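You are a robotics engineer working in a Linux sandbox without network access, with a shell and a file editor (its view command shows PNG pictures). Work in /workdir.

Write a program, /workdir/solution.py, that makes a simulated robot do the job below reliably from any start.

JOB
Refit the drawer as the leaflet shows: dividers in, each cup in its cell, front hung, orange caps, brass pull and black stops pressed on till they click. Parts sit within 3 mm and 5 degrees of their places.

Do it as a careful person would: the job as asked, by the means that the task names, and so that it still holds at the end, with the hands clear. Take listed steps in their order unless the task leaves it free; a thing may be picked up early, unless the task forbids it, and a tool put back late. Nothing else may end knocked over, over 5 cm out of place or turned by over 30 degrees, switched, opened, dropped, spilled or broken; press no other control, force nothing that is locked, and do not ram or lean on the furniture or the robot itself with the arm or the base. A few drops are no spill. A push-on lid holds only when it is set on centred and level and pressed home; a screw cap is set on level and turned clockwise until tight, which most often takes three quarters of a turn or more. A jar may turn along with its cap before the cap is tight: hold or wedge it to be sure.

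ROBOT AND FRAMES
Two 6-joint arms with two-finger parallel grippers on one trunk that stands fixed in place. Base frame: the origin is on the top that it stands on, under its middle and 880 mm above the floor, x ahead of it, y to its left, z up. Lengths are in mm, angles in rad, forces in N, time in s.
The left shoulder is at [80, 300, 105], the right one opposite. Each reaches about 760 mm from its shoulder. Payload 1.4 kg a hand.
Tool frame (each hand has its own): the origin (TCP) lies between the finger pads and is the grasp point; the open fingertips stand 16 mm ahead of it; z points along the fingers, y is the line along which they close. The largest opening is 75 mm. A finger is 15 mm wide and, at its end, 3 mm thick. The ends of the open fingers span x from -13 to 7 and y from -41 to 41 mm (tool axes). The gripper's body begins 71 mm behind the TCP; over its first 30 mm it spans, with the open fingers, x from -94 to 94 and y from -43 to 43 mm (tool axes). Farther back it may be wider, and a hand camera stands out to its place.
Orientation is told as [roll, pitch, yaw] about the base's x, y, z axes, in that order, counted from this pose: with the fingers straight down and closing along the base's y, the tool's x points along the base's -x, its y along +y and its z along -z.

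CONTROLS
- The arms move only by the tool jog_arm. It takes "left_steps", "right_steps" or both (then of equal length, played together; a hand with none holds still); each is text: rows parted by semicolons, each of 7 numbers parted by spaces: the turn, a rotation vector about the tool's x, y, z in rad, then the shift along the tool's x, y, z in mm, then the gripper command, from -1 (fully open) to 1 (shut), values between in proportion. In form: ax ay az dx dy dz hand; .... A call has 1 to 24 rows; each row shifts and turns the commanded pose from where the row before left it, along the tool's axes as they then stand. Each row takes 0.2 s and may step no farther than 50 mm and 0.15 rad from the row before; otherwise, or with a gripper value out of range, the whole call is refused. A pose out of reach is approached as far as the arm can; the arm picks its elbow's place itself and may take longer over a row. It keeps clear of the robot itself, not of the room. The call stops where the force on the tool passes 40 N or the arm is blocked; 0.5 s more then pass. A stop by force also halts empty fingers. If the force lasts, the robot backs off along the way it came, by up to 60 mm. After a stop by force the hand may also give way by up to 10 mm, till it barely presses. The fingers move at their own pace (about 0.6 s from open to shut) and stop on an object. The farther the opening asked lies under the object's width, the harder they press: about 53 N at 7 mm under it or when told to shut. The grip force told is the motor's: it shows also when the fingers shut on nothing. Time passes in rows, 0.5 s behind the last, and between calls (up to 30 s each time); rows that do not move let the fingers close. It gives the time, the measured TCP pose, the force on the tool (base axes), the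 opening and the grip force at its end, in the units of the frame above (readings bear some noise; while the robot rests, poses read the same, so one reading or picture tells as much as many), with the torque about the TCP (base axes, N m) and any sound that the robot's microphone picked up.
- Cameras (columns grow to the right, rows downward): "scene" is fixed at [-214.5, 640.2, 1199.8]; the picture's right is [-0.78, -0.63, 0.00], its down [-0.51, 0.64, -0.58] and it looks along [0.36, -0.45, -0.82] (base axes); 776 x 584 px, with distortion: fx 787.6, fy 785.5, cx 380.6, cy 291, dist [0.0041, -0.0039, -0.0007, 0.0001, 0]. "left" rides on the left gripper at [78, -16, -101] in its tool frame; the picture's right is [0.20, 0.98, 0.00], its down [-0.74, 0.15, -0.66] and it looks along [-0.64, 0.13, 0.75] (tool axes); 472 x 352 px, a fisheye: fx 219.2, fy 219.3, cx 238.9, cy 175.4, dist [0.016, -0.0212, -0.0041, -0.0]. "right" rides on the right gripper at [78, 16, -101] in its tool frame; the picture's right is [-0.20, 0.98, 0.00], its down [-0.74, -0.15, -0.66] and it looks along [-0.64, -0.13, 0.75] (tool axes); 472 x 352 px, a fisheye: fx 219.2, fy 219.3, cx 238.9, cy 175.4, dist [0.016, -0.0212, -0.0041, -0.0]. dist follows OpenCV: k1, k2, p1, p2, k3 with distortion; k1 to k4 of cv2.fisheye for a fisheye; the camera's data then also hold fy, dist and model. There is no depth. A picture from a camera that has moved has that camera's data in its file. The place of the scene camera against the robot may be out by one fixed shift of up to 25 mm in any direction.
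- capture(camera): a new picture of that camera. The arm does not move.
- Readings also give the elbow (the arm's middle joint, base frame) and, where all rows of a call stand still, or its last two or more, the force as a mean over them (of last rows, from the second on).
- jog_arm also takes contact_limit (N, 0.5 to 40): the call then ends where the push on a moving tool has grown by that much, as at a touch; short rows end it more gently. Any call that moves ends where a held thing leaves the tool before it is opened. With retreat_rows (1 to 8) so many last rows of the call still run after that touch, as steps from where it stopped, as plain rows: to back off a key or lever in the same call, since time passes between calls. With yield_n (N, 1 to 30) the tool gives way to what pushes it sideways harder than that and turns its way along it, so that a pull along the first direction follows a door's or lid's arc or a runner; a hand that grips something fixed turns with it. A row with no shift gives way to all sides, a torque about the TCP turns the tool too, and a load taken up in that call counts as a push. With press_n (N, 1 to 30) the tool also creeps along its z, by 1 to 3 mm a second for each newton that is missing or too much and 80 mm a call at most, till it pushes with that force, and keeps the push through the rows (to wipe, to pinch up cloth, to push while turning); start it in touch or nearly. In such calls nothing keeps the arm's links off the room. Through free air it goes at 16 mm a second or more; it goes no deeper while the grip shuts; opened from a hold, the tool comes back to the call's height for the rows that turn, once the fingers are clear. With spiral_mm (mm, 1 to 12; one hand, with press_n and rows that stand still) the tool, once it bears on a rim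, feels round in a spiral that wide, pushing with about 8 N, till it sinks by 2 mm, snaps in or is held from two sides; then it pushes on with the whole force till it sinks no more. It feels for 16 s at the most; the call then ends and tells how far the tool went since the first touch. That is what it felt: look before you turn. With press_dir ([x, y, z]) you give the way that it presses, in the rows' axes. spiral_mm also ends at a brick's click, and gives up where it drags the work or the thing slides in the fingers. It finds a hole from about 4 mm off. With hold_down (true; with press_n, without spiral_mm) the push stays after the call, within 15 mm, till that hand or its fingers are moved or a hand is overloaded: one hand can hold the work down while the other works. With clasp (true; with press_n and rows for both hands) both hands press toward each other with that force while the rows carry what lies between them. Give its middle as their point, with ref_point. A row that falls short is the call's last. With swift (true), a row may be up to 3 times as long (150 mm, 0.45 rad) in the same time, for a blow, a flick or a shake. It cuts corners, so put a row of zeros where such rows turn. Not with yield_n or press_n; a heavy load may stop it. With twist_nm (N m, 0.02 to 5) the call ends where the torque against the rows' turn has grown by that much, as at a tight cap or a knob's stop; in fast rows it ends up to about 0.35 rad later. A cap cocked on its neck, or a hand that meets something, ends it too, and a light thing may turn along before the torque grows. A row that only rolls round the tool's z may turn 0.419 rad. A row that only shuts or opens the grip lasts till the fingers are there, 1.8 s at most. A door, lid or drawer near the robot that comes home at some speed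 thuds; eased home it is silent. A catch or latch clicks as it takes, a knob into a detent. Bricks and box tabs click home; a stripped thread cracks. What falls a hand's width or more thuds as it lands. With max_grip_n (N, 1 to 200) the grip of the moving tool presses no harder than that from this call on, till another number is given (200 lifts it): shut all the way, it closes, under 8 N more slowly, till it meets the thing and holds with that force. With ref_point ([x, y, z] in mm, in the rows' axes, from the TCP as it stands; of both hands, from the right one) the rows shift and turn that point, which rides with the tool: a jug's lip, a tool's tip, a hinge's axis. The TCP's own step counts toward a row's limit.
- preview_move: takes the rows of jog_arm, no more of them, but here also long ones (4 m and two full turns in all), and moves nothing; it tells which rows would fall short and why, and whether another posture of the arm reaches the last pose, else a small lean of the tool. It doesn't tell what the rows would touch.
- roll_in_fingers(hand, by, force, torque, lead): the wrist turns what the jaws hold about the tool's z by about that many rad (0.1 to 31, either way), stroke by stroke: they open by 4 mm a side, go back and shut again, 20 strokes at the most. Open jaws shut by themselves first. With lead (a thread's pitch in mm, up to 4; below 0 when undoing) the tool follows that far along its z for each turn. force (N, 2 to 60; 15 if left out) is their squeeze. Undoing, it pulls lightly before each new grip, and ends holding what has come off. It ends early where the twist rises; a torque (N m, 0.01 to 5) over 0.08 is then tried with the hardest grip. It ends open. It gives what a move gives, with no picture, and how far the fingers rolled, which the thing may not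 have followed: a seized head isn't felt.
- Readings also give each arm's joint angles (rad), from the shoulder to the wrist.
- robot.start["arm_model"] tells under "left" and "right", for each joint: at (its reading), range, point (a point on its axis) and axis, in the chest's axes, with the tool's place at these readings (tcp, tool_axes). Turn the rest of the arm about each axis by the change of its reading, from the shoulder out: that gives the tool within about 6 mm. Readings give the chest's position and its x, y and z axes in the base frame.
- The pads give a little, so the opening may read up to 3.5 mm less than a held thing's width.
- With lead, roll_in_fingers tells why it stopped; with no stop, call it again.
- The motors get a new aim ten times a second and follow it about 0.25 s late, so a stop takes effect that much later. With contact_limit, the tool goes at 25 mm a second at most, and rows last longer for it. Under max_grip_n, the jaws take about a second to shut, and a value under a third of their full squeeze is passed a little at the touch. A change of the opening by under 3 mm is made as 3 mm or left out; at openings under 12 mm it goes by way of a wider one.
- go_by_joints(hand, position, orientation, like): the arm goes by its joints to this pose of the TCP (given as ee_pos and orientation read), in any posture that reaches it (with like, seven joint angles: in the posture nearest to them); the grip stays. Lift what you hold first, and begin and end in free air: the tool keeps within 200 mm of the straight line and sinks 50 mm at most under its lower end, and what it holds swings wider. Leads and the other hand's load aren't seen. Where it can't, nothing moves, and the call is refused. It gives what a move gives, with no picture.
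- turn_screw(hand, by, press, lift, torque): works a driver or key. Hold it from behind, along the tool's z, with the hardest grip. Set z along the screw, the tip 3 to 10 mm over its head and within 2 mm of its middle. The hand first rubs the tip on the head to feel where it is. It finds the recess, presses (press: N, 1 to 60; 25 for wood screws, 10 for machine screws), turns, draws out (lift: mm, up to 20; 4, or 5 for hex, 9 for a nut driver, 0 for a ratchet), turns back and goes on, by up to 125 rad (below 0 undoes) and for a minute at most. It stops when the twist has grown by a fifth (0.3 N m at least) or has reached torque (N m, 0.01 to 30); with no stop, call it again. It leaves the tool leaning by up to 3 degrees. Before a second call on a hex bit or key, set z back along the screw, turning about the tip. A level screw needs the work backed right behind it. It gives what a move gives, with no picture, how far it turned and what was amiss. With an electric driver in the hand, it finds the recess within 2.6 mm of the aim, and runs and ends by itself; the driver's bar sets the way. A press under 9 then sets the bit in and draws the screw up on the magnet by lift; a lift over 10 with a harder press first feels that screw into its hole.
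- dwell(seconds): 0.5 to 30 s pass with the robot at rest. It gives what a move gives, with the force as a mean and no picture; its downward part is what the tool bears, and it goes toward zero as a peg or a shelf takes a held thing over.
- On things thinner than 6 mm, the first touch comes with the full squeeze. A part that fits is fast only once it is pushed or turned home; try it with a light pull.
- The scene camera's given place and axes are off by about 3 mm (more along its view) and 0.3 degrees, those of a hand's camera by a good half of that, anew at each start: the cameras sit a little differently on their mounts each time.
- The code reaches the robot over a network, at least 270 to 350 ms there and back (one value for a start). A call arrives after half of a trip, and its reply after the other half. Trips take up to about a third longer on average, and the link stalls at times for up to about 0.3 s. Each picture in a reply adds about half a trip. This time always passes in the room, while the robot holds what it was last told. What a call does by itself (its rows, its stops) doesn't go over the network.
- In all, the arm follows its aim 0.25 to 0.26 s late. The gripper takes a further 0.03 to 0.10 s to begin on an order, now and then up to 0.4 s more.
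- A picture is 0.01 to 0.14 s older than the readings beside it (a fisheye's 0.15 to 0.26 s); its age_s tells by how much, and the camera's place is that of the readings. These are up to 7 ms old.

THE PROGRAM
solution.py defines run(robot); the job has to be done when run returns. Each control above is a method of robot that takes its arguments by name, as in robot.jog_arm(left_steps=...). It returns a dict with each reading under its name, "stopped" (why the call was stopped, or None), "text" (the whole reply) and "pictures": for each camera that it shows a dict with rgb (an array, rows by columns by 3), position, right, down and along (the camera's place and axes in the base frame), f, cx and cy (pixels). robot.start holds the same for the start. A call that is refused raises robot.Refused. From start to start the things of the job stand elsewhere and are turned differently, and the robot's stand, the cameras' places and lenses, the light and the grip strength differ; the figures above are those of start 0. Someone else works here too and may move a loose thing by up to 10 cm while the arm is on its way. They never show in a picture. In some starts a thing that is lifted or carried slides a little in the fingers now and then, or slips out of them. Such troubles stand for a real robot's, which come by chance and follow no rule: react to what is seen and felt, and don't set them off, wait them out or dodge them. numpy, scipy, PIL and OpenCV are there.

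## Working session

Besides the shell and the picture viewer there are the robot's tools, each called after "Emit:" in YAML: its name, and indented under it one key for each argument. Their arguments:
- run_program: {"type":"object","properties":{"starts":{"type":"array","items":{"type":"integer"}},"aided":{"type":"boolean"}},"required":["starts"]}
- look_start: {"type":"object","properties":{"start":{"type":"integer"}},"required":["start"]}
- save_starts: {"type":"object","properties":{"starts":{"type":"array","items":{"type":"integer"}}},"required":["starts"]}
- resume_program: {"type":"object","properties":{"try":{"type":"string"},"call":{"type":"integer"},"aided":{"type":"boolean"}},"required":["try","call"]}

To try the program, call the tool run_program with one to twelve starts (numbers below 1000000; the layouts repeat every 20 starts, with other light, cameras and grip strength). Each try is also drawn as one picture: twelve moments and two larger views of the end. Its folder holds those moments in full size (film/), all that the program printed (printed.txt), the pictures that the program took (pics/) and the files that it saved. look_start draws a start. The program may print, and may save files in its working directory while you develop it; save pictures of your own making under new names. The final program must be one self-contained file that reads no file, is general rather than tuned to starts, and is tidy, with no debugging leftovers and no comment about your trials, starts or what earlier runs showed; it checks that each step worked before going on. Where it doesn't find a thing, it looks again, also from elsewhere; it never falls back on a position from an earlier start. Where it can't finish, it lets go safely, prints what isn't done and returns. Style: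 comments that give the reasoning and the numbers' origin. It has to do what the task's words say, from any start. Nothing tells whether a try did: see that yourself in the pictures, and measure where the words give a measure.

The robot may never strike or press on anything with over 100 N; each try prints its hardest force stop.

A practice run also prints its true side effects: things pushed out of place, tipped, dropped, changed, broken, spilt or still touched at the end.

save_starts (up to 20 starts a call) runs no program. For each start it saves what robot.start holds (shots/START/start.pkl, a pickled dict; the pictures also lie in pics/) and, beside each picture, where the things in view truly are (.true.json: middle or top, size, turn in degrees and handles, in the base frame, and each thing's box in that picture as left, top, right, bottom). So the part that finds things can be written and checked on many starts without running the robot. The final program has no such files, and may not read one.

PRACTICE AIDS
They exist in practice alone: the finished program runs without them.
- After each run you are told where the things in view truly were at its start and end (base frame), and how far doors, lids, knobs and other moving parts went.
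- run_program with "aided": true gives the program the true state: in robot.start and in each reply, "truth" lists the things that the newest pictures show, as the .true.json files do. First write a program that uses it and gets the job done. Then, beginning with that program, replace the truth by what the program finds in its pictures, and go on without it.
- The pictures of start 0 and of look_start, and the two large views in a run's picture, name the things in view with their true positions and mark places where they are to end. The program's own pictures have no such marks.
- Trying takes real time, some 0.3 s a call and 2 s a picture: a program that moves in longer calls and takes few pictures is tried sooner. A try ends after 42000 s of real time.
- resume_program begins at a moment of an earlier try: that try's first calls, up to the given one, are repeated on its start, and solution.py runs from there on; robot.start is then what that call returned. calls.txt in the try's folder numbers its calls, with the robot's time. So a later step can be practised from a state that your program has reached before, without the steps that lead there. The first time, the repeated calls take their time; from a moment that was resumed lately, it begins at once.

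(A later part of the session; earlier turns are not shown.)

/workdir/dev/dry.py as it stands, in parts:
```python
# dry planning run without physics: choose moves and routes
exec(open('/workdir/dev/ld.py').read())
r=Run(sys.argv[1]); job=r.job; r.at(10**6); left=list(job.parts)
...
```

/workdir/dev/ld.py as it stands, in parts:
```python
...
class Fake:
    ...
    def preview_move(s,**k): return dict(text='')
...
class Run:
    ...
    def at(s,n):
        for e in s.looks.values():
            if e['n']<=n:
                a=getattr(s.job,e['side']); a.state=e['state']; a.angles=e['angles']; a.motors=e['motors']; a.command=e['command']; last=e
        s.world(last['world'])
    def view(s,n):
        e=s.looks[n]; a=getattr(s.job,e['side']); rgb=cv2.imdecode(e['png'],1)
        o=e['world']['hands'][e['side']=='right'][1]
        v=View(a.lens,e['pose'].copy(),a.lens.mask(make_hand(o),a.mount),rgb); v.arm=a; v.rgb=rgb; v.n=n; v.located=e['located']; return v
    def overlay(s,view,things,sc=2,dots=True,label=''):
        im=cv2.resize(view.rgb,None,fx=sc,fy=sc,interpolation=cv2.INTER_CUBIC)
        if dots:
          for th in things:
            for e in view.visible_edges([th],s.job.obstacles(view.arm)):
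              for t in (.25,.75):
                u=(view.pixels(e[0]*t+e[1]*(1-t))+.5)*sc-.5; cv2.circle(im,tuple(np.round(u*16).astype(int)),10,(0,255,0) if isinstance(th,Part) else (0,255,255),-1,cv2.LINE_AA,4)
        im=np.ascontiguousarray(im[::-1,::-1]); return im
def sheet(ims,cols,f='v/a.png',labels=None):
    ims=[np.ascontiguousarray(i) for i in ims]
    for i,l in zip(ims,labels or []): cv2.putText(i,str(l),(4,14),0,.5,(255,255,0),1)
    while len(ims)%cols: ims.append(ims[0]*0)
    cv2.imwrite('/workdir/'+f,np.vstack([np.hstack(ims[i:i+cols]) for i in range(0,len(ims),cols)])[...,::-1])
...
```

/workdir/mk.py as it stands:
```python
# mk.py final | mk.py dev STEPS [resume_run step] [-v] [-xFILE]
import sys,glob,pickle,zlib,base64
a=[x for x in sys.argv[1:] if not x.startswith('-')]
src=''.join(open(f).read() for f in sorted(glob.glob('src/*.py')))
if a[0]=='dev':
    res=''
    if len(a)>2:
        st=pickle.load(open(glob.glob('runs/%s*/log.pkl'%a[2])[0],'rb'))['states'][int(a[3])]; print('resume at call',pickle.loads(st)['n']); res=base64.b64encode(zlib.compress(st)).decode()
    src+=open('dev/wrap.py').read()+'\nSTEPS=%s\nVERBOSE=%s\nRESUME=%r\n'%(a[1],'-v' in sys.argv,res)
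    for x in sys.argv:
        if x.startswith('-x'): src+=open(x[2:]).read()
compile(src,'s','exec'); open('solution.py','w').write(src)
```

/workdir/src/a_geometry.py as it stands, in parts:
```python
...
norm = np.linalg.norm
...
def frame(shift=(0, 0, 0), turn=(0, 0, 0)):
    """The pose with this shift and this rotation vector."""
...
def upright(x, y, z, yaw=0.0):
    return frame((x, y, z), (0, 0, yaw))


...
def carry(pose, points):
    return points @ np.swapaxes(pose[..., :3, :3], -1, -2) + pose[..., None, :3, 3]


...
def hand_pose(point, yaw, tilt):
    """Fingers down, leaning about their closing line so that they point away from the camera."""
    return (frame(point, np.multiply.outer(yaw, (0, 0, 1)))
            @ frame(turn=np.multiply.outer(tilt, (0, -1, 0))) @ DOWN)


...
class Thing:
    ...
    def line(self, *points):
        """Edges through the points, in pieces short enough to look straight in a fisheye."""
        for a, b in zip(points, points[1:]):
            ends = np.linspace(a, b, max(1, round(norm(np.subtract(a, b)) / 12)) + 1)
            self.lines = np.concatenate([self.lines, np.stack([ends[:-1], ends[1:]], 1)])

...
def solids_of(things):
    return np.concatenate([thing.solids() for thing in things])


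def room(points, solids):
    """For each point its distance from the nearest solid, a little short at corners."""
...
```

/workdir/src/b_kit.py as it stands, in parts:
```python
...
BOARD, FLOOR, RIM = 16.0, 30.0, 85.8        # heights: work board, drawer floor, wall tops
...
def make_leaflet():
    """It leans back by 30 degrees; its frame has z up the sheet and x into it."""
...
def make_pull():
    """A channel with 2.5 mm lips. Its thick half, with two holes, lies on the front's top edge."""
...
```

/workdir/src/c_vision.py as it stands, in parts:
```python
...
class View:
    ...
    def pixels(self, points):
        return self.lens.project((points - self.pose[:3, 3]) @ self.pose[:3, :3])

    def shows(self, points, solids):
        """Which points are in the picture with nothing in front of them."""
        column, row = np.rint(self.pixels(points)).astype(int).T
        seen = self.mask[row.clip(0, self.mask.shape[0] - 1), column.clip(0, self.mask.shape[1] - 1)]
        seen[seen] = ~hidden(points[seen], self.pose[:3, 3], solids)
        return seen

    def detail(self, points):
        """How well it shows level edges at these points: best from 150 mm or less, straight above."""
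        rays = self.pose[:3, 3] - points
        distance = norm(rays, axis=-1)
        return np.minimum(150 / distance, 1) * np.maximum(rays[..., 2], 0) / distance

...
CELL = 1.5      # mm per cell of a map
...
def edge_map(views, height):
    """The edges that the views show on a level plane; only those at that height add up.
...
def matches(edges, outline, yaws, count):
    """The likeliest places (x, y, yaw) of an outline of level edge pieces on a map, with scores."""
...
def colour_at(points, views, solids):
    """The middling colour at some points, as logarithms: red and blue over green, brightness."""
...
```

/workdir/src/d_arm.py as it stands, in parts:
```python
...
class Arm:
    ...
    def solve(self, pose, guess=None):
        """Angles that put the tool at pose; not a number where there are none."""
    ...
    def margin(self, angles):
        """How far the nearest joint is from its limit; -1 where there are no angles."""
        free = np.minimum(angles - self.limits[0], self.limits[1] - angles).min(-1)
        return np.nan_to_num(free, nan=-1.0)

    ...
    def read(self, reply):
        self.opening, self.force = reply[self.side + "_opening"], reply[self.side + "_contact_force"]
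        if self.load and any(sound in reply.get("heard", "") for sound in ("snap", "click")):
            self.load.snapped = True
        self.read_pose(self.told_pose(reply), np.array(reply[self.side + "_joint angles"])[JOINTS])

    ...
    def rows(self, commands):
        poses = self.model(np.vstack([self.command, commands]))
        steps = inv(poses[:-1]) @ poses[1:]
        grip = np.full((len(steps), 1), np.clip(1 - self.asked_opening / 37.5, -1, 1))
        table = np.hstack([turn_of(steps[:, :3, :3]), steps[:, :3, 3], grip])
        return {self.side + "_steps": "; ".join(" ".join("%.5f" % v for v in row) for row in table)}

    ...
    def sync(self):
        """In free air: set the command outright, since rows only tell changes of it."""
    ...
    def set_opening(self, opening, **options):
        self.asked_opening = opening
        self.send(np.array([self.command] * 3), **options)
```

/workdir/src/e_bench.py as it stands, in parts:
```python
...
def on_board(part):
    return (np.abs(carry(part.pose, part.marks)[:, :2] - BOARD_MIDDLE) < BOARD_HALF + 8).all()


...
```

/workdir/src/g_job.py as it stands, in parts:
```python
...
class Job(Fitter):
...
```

```bash
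cd /workdir && grep -h "robot's body" runs/020_start49/out.txt runs/020_start51/out.txt | head -4 | cut -c1-300; cat > dev/exp9.py <<'E'

def run(robot):
    job = Job(robot); arm = job.right; arm.sync(); arm.state[0] = -297; arm.set_opening(60)
    part = make_pull(); out = open('out.txt', 'w')
    def ok(x, y, yaw, tilt, lean=0, z=30):
        tool = frame((x - 297, y, z), (0, -lean, 0)) @ hand_pose((0, 0, 0), yaw, tilt) @ frame((0, 0, -9))
        q = arm.solve(np.array([frame((60, 0, 30)) @ tool, frame((20, 0, 0)) @ tool, tool]))
        if arm.margin(q).min() < 0.02: return 'L'
        t = robot.preview_move(**arm.rows(q))['text']
        return t if 'fall short' in t else None
    def least(*a, **k):
        lo, hi, why = 140, 204, ''
        if ok(hi, *a, **k): return '   none'
        for _ in range(5):
            mid = (lo + hi) / 2; w = ok(mid, *a, **k)
            if w: lo, why = mid, w
            else: hi = mid
        return '  %4.0f%s' % (hi, 'L' if why == 'L' else ' ')
    for yaw in (np.pi / 2, -np.pi / 2):
        for tilt in (-0.6, -0.45, -0.3, -0.15, 0, 0.15, 0.3, 0.45):
            print('yaw %4.0f tilt %5.2f:' % (np.degrees(yaw), tilt), *[least(y, yaw, tilt) for y in (-317, -292, -267)], '| z60', least(-292, yaw, tilt, z=60), file=out, flush=True)
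    for yaw in (70, 80, 100, 110, -70, -80, -100, -110):
        print('yaw', yaw, *[least(-292, np.radians(yaw), t) for t in (-0.3, -0.15, 0)], file=out)
    for lean in (0.05, 0.1, -0.05, -0.1):
        print('lean', lean, *[least(-292, yaw, -0.15, lean) for yaw in (np.pi / 2, -np.pi / 2)], file=out)
    out.flush()
E
python3 mk.py dev 'range(0)' -xdev/exp9.py
```

```text
[759 1546s]     <jog_arm> None right hand out of reach, approached as far as the arm can: row 1 (row 1: the arm would meet the robot's body; short by 15.0 mm and 0.052 rad) | stops so far: 1
[764 1556s]    <preview_move> None right hand would fall short: row 2 (row 2: the arm would meet the robot's body; short by 21.0 mm and 0.0 rad; another posture of the arm reaches the last pose)
[765 1556s]    <preview_move> None right hand would fall short: row 2 (row 2: the arm would meet the robot's body; short by 20.0 mm and 0.0 rad; another posture of the arm reaches the last pose)
[766 1556s]    <preview_move> None right hand would fall short: row 2 (row 2: the arm would meet the robot's body; short by 21.0 mm and 0.0 rad; another posture of the arm reaches the last pose)
```

Emit:
run_program:
  starts: [0]

```text
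start 0: the program ran to its end; ended at 173 s after 464 calls; force stops 0; side effects: none; picture: runs/022_start0/film.png
truly, at the start (base frame, mm): long divider middle [330.0, 408.0, 34.0], turned 0.0 degrees; long divider middle [330.0, 371.0, 34.0], turned 0.0 degrees; short divider middle [285.0, 334.0, 34.0], turned 0.0 degrees; short divider middle [285.0, 297.0, 34.0], turned 0.0 degrees; short divider middle [285.0, 260.0, 34.0], turned 0.0 degrees; short divider middle [285.0, 223.0, 34.0], turned 0.0 degrees; sage drawer front panel middle [340.0, -393.0, 62.0], turned 0.0 degrees; red insert cup middle [315.0, -309.0, 42.0], turned -90.0 degrees; blue insert cup middle [315.0, -227.0, 42.0], turned -90.0 degrees; yellow insert cup middle [407.0, -244.0, 42.0], turned -90.0 degrees; white insert cup middle [407.0, -326.0, 42.0], turned -90.0 degrees; brass edge pull middle [183.0, -292.0, 30.0], turned -90.0 degrees; locking cap middle [250.0, -213.0, 24.0], turned -90.0 degrees; rubber stop middle [250.0, -306.0, 23.0], turned -90.0 degrees; locking cap middle [250.0, -259.0, 24.0], turned -90.0 degrees; rubber stop middle [193.0, -213.0, 23.0], turned -90.0 degrees
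truly, at the end (base frame, mm): long divider middle [330.0, 408.0, 34.0], turned 0.0 degrees; long divider middle [330.0, 371.0, 34.0], turned 0.0 degrees; short divider middle [285.0, 334.0, 34.0], turned 0.0 degrees; short divider middle [285.0, 297.0, 34.0], turned 0.0 degrees; short divider middle [285.0, 260.0, 34.0], turned 0.0 degrees; short divider middle [285.0, 223.0, 34.0], turned 0.0 degrees; sage drawer front panel middle [340.0, -393.0, 62.0], turned 0.0 degrees; red insert cup middle [315.0, -309.0, 42.0], turned -90.0 degrees; blue insert cup middle [315.0, -227.0, 42.0], turned -90.0 degrees; yellow insert cup middle [407.0, -244.0, 42.0], turned -90.0 degrees; white insert cup middle [407.0, -326.0, 42.0], turned -90.0 degrees; brass edge pull middle [183.0, -292.0, 30.0], turned -90.0 degrees; locking cap middle [250.0, -213.0, 24.0], turned -90.0 degrees; rubber stop middle [250.0, -306.0, 23.0], turned -90.0 degrees; locking cap middle [250.0, -259.0, 24.0], turned -90.0 degrees; rubber stop middle [193.0, -213.0, 23.0], turned -90.0 degrees
```

```bash
cd /workdir && cat runs/022_start0/out.txt | cut -c1-400
```

```text
yaw   90 tilt -0.60:    172     164     150  | z60    166 
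yaw   90 tilt -0.45:    176     170     150  | z60    168 
yaw   90 tilt -0.30:    178     174     162  | z60    170 
yaw   90 tilt -0.15:    180     178     170  | z60    172 
yaw   90 tilt  0.00:    182     180     176  | z60    174 
yaw   90 tilt  0.15:    none    182     180  | z60    176 
yaw   90 tilt  0.30:    none    none    182  | z60    none
yaw   90 tilt  0.45:    none    none    none | z60    none
yaw  -90 tilt -0.60:    156     172     178  | z60    172 
yaw  -90 tilt -0.45:    166     176     180  | z60    174 
yaw  -90 tilt -0.30:    172     180     182  | z60    174 
yaw  -90 tilt -0.15:    178     182     182  | z60    176 
yaw  -90 tilt  0.00:    182     184     184  | z60    176 
yaw  -90 tilt  0.15:    184     184     none | z60    176 
yaw  -90 tilt  0.30:    184     none    none | z60    none
yaw  -90 tilt  0.45:    none    none    none | z60    none
yaw 70    160     170     178 
yaw 80    170     176     180 
yaw 100    178     180     184 
yaw 110    186     188     none
yaw -70    168     174     180 
yaw -80    174     178     182 
yaw -100    184     186     188 
yaw -110    196     none    none
lean 0.05    182     186 
lean 0.1    184     188 
lean -0.05    176     178 
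lean -0.1    172     174 
```

```bash
cd /workdir && grep -n "FIND\|DETECT front\|SETBACK\|held thing" runs/020_start48/out.txt | cut -c1-200 | head -20; grep -A12 "FIND" runs/020_start48/out.txt | head -24 | cut -c1-150; tail -c 1500 runs/020_start48/printed.txt
```

```text
32:[50 86s]  DETECT front [ 338.6 -410.1   18.5] [ 0.3  0.4 89.8]
525:[529 1088s] SETBACK the right arm finds no clear way
529:[532 1095s]     <jog_arm> stopped in row 4 (right hand): the held thing left the tool; the commanded pose is now the measured one stopped in row 4 (right hand): the held thing left the tool; the c
530:[532 1095s] SETBACK the right arm stopped: stopped in row 4 (right hand): the held thing left the tool; the commanded pose is now the measured one
532:[535 1101s] FIND front
539:[544 1112s]   DETECT front None
546:[553 1126s]   DETECT front None
547:[553 1126s] SETBACK the front cannot be found
549:[555 1135s] FIND front
[535 1101s] FIND front
[536 1101s]  route r to [ 329.2 -309.9  161.7] [-0.  -6.6  9.4] ok
[538 1104s]  look r [0.34] 1 innov [ 0.51 -0.31 -0.44 -1.58 -1.03 -3.38]
[539 1104s]  route r to [ 364.  -390.9  156.4] [  0.  -15.5  51.1] ok
[541 1108s]  look r [0.38] 1 innov [-0.02  0.26  0.29 -0.71  3.34  0.04]
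[542 1108s]  route r to [ 327.9 -370.3  158.8] [-0.  -3.  45.9] ok
[544 1112s]  look r [0.36] 1 innov [ 0.08  0.38 -0.32  0.57 -1.59 -3.95]
[544 1112s]   DETECT front None
[545 1112s]  route r to [ 213.3 -264.   164.5] [  0.  -18.5  17.5] ok
[547 1118s]  look r [0.35] 1 innov [ 0.82  0.08 -0.63  0.42 -3.64  2.36]
[548 1118s]  route r to [ 222.4 -163.3  152.6] [-0.  -0.8 23.3] ok
[550 1122s]  look r [0.38] 1 innov [ 0.15  0.31  0.63 -0.27  0.29 -1.88]
[551 1122s]  route r to [ 300.5 -162.7  185.7] [  0.  -12.  -15.5] ok
--
[555 1135s] FIND front
[555 1135s] Traceback (most recent call last):
  File "solution.py", line 1710, in run
    states[i] = pickle.dumps(save_state(job)); say('=== STEP', i, 'real %.0f' % (time.time() - t0)); step()
                                                                                                     ~~~~^^
  File "solution.py", line 1611, in <lambda>
    yield lambda: self.install("front", FRONT_PLACE)
                  ~~~~~~~~~~~~^^^^^^^^^^^^^^^^^^^^^^
  File "solution.py", line 1537, in install
    self.advance(part, goal)
Trying again, since the right arm finds no clear way.
Trying again, since the right arm stopped: stopped in row 4 (right hand): the held thing left the tool; the commanded pose is now the measured one.
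Trying again, since the front cannot be found.
step 11 AttributeError: 'float' object has no attribute 'astype'
```

```bash
cd /workdir && cat > dev/t.py <<'E'
exec(open('/workdir/dev/ld.py').read())
r=Run('020_start48'); job=r.job; ns=[n for n in r.looks if n>533]; r.at(553); views=[r.view(n) for n in ns]
sheet([r.overlay(v,[],sc=1) for v in views],3,labels=ns)
for a in job.arms: a.hand.pose=frame((0,0,5000)); a.forearm.pose=frame((0,0,5000))
part=job.front; part.found=False
top = part.lines[(part.lines[..., 2] > part.size[2] - 1.5).all(1)]
yaws = np.arange(0, np.pi, 3 * CELL / part.size.max())
edges = edge_map(views, BOARD + top[..., 2].mean())
solids = solids_of(job.fixed + [one for one in job.parts if one.found])
for x,y,yaw,s in matches(edges,top,yaws,8):
    part.pose=upright(x,y,BOARD,yaw); patches=carry(part.pose,part.patches); near=[v for v in views if v.detail(patches).mean()>.15]
    print('%.0f %.0f %.0f %.2f'%(x+297,y,np.degrees(yaw),s),len(near),colour_at(patches,near,solids),room(patches,solids).min(),on_board(part))
E
python3 dev/t.py
```

```text
300 -363 174 0.45 6 [-0.03 -0.15  4.94] 69.03399 False
306 -306 174 0.43 6 [-0.04 -0.14  4.96] 54.019577 False
304 -339 174 0.43 6 [-0.03 -0.14  4.86] 69.058716 False
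305 -321 174 0.42 6 [-0.04 -0.14  4.96] 60.5 False
308 -292 174 0.41 6 [-0.04 -0.14  4.96] 40.519577 False
310 -280 174 0.40 6 [-0.03 -0.14  4.98] 28.519577 False
296 -404 174 0.38 6 [-0.03 -0.15  4.93] 69.06813 False
311 -264 174 0.38 6 [-0.03 -0.14  4.95] 15.199997 False
```

View /workdir/v/a.png

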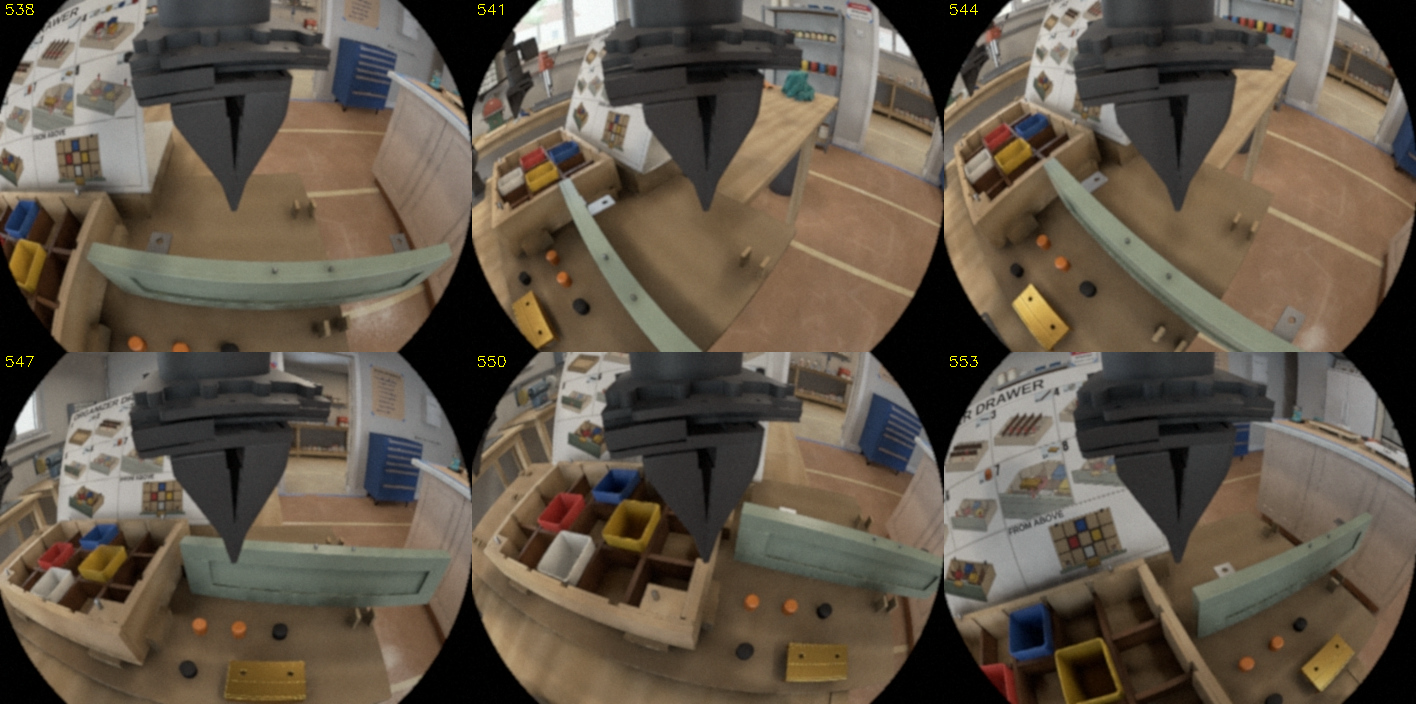

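```bash
cd /workdir && cat > dev/t.py <<'E'
exec(open('/workdir/dev/ld.py').read())
ims=[]
L=make_leaflet()
ys=np.arange(-40,-180,-.33); zs=np.arange(90,-5,-.33)
P=carry(L.pose,np.stack([0*ys[None]+0*zs[:,None],ys[None]+0*zs[:,None],zs[:,None]+0*ys[None]],-1).reshape(-1,3)).reshape(len(zs),len(ys),3)
for name in ('020_start48','020_start50','020_start53'):
    r=Run(name); ns=list(r.looks)[:14]; c=P[len(zs)//2,len(ys)//2]; sc=[]
    for n in ns:
        v=r.view(n); s=v.shows(P[::20,::20].reshape(-1,3),r.job.fixed[0].solids()).mean(); d=v.pose[:3,3]-c
        sc.append(s**4*abs(d@L.pose[:3,0])/norm(d)**3)
    for k in np.argsort(sc)[::-1][:2]:
        v=r.view(ns[k]); im=cv2.remap(v.rgb,v.pixels(P).astype(np.float32),None,cv2.INTER_CUBIC); print(name,k,norm(v.pose[:3,3]-c))
        for y in range(-40,-180,-10): cv2.line(im,(int((-40-y)/.33),0),(int((-40-y)/.33),6+6*(y%50==0)),(255,0,0))
        for z in range(0,90,10): cv2.line(im,(0,int((90-z)/.33)),(6+6*(z%50==0),int((90-z)/.33)),(255,0,0))
        ims.append(im)
sheet([ims[i] for i in (0,2,4,1,3,5)],3)
E
python3 dev/t.py
```

```text
020_start48 7 286.8564914937176
020_start48 12 361.93854641845184
020_start50 7 290.9658050625154
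020_start50 1 349.17107420530476
020_start53 7 286.44845721629065
020_start53 1 352.75607935593547
```

View /workdir/v/a.png

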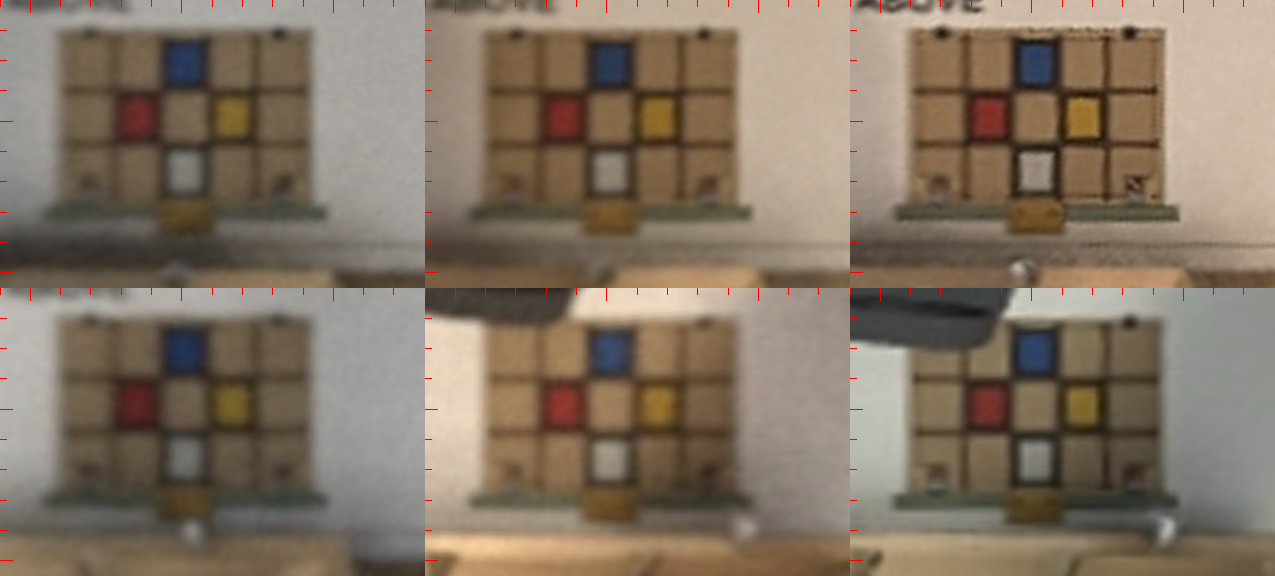

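```bash
cd /workdir && cat > dev/t.py <<'E'
exec(open('/workdir/dev/ld.py').read())
L=make_leaflet()
cells=list(itertools.product((-68.5,0,68.5),(-120,-60,0,60,120)))
for name in ('020_start48','020_start49','020_start50','020_start51','020_start53','019_start45'):
    r=Run(name); views=[r.view(n) for n in list(r.looks)[:14]]; solids=solids_of(r.job.fixed)
    C=[]
    for x,y in cells:
        pts=carry(L.pose,np.array([(-.5,-101+.259*(y+j),51.4+.259*(x+i)) for i in (-10,0,10) for j in (-10,0,10)]))
        C.append(colour_at(pts,views,solids))
    C=np.array(C); m=np.median(C,0); D=C-m; k=[2,6,8,12]
    print(name,m,*D[k],np.abs(np.delete(D,k,0)).max(0))
E
python3 dev/t.py
```

```text
020_start48 [ 0.15 -0.21  4.69] [-0.12  0.17  0.19] [ 0.04 -0.3  -0.11] [ 0.54  0.15 -0.36] [-0.38  0.57 -0.38] [0.01 0.02 0.11]
020_start49 [ 0.16 -0.24  4.84] [-0.12  0.16  0.21] [ 0.05 -0.32 -0.12] [ 0.54  0.15 -0.42] [-0.33  0.54 -0.41] [0.01 0.01 0.13]
020_start50 [ 0.22 -0.31  4.72] [-0.13  0.17  0.2 ] [ 0.04 -0.37 -0.1 ] [ 0.54  0.14 -0.43] [-0.35  0.54 -0.44] [0.01 0.03 0.18]
020_start51 [ 0.22 -0.3   4.67] [-0.11  0.16  0.06] [ 0.05 -0.3  -0.19] [ 0.45  0.11 -0.32] [-0.26  0.5  -0.3 ] [0.02 0.02 0.43]
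020_start53 [ 0.13 -0.24  4.66] [-0.12  0.17  0.25] [ 0.03 -0.31 -0.06] [ 0.5   0.13 -0.34] [-0.32  0.52 -0.32] [0.01 0.02 0.19]
019_start45 [ 0.15 -0.22  4.86] [-0.1   0.14  0.09] [ 0.05 -0.29 -0.1 ] [ 0.55  0.13 -0.42] [-0.35  0.55 -0.39] [0.03 0.02 0.15]
```

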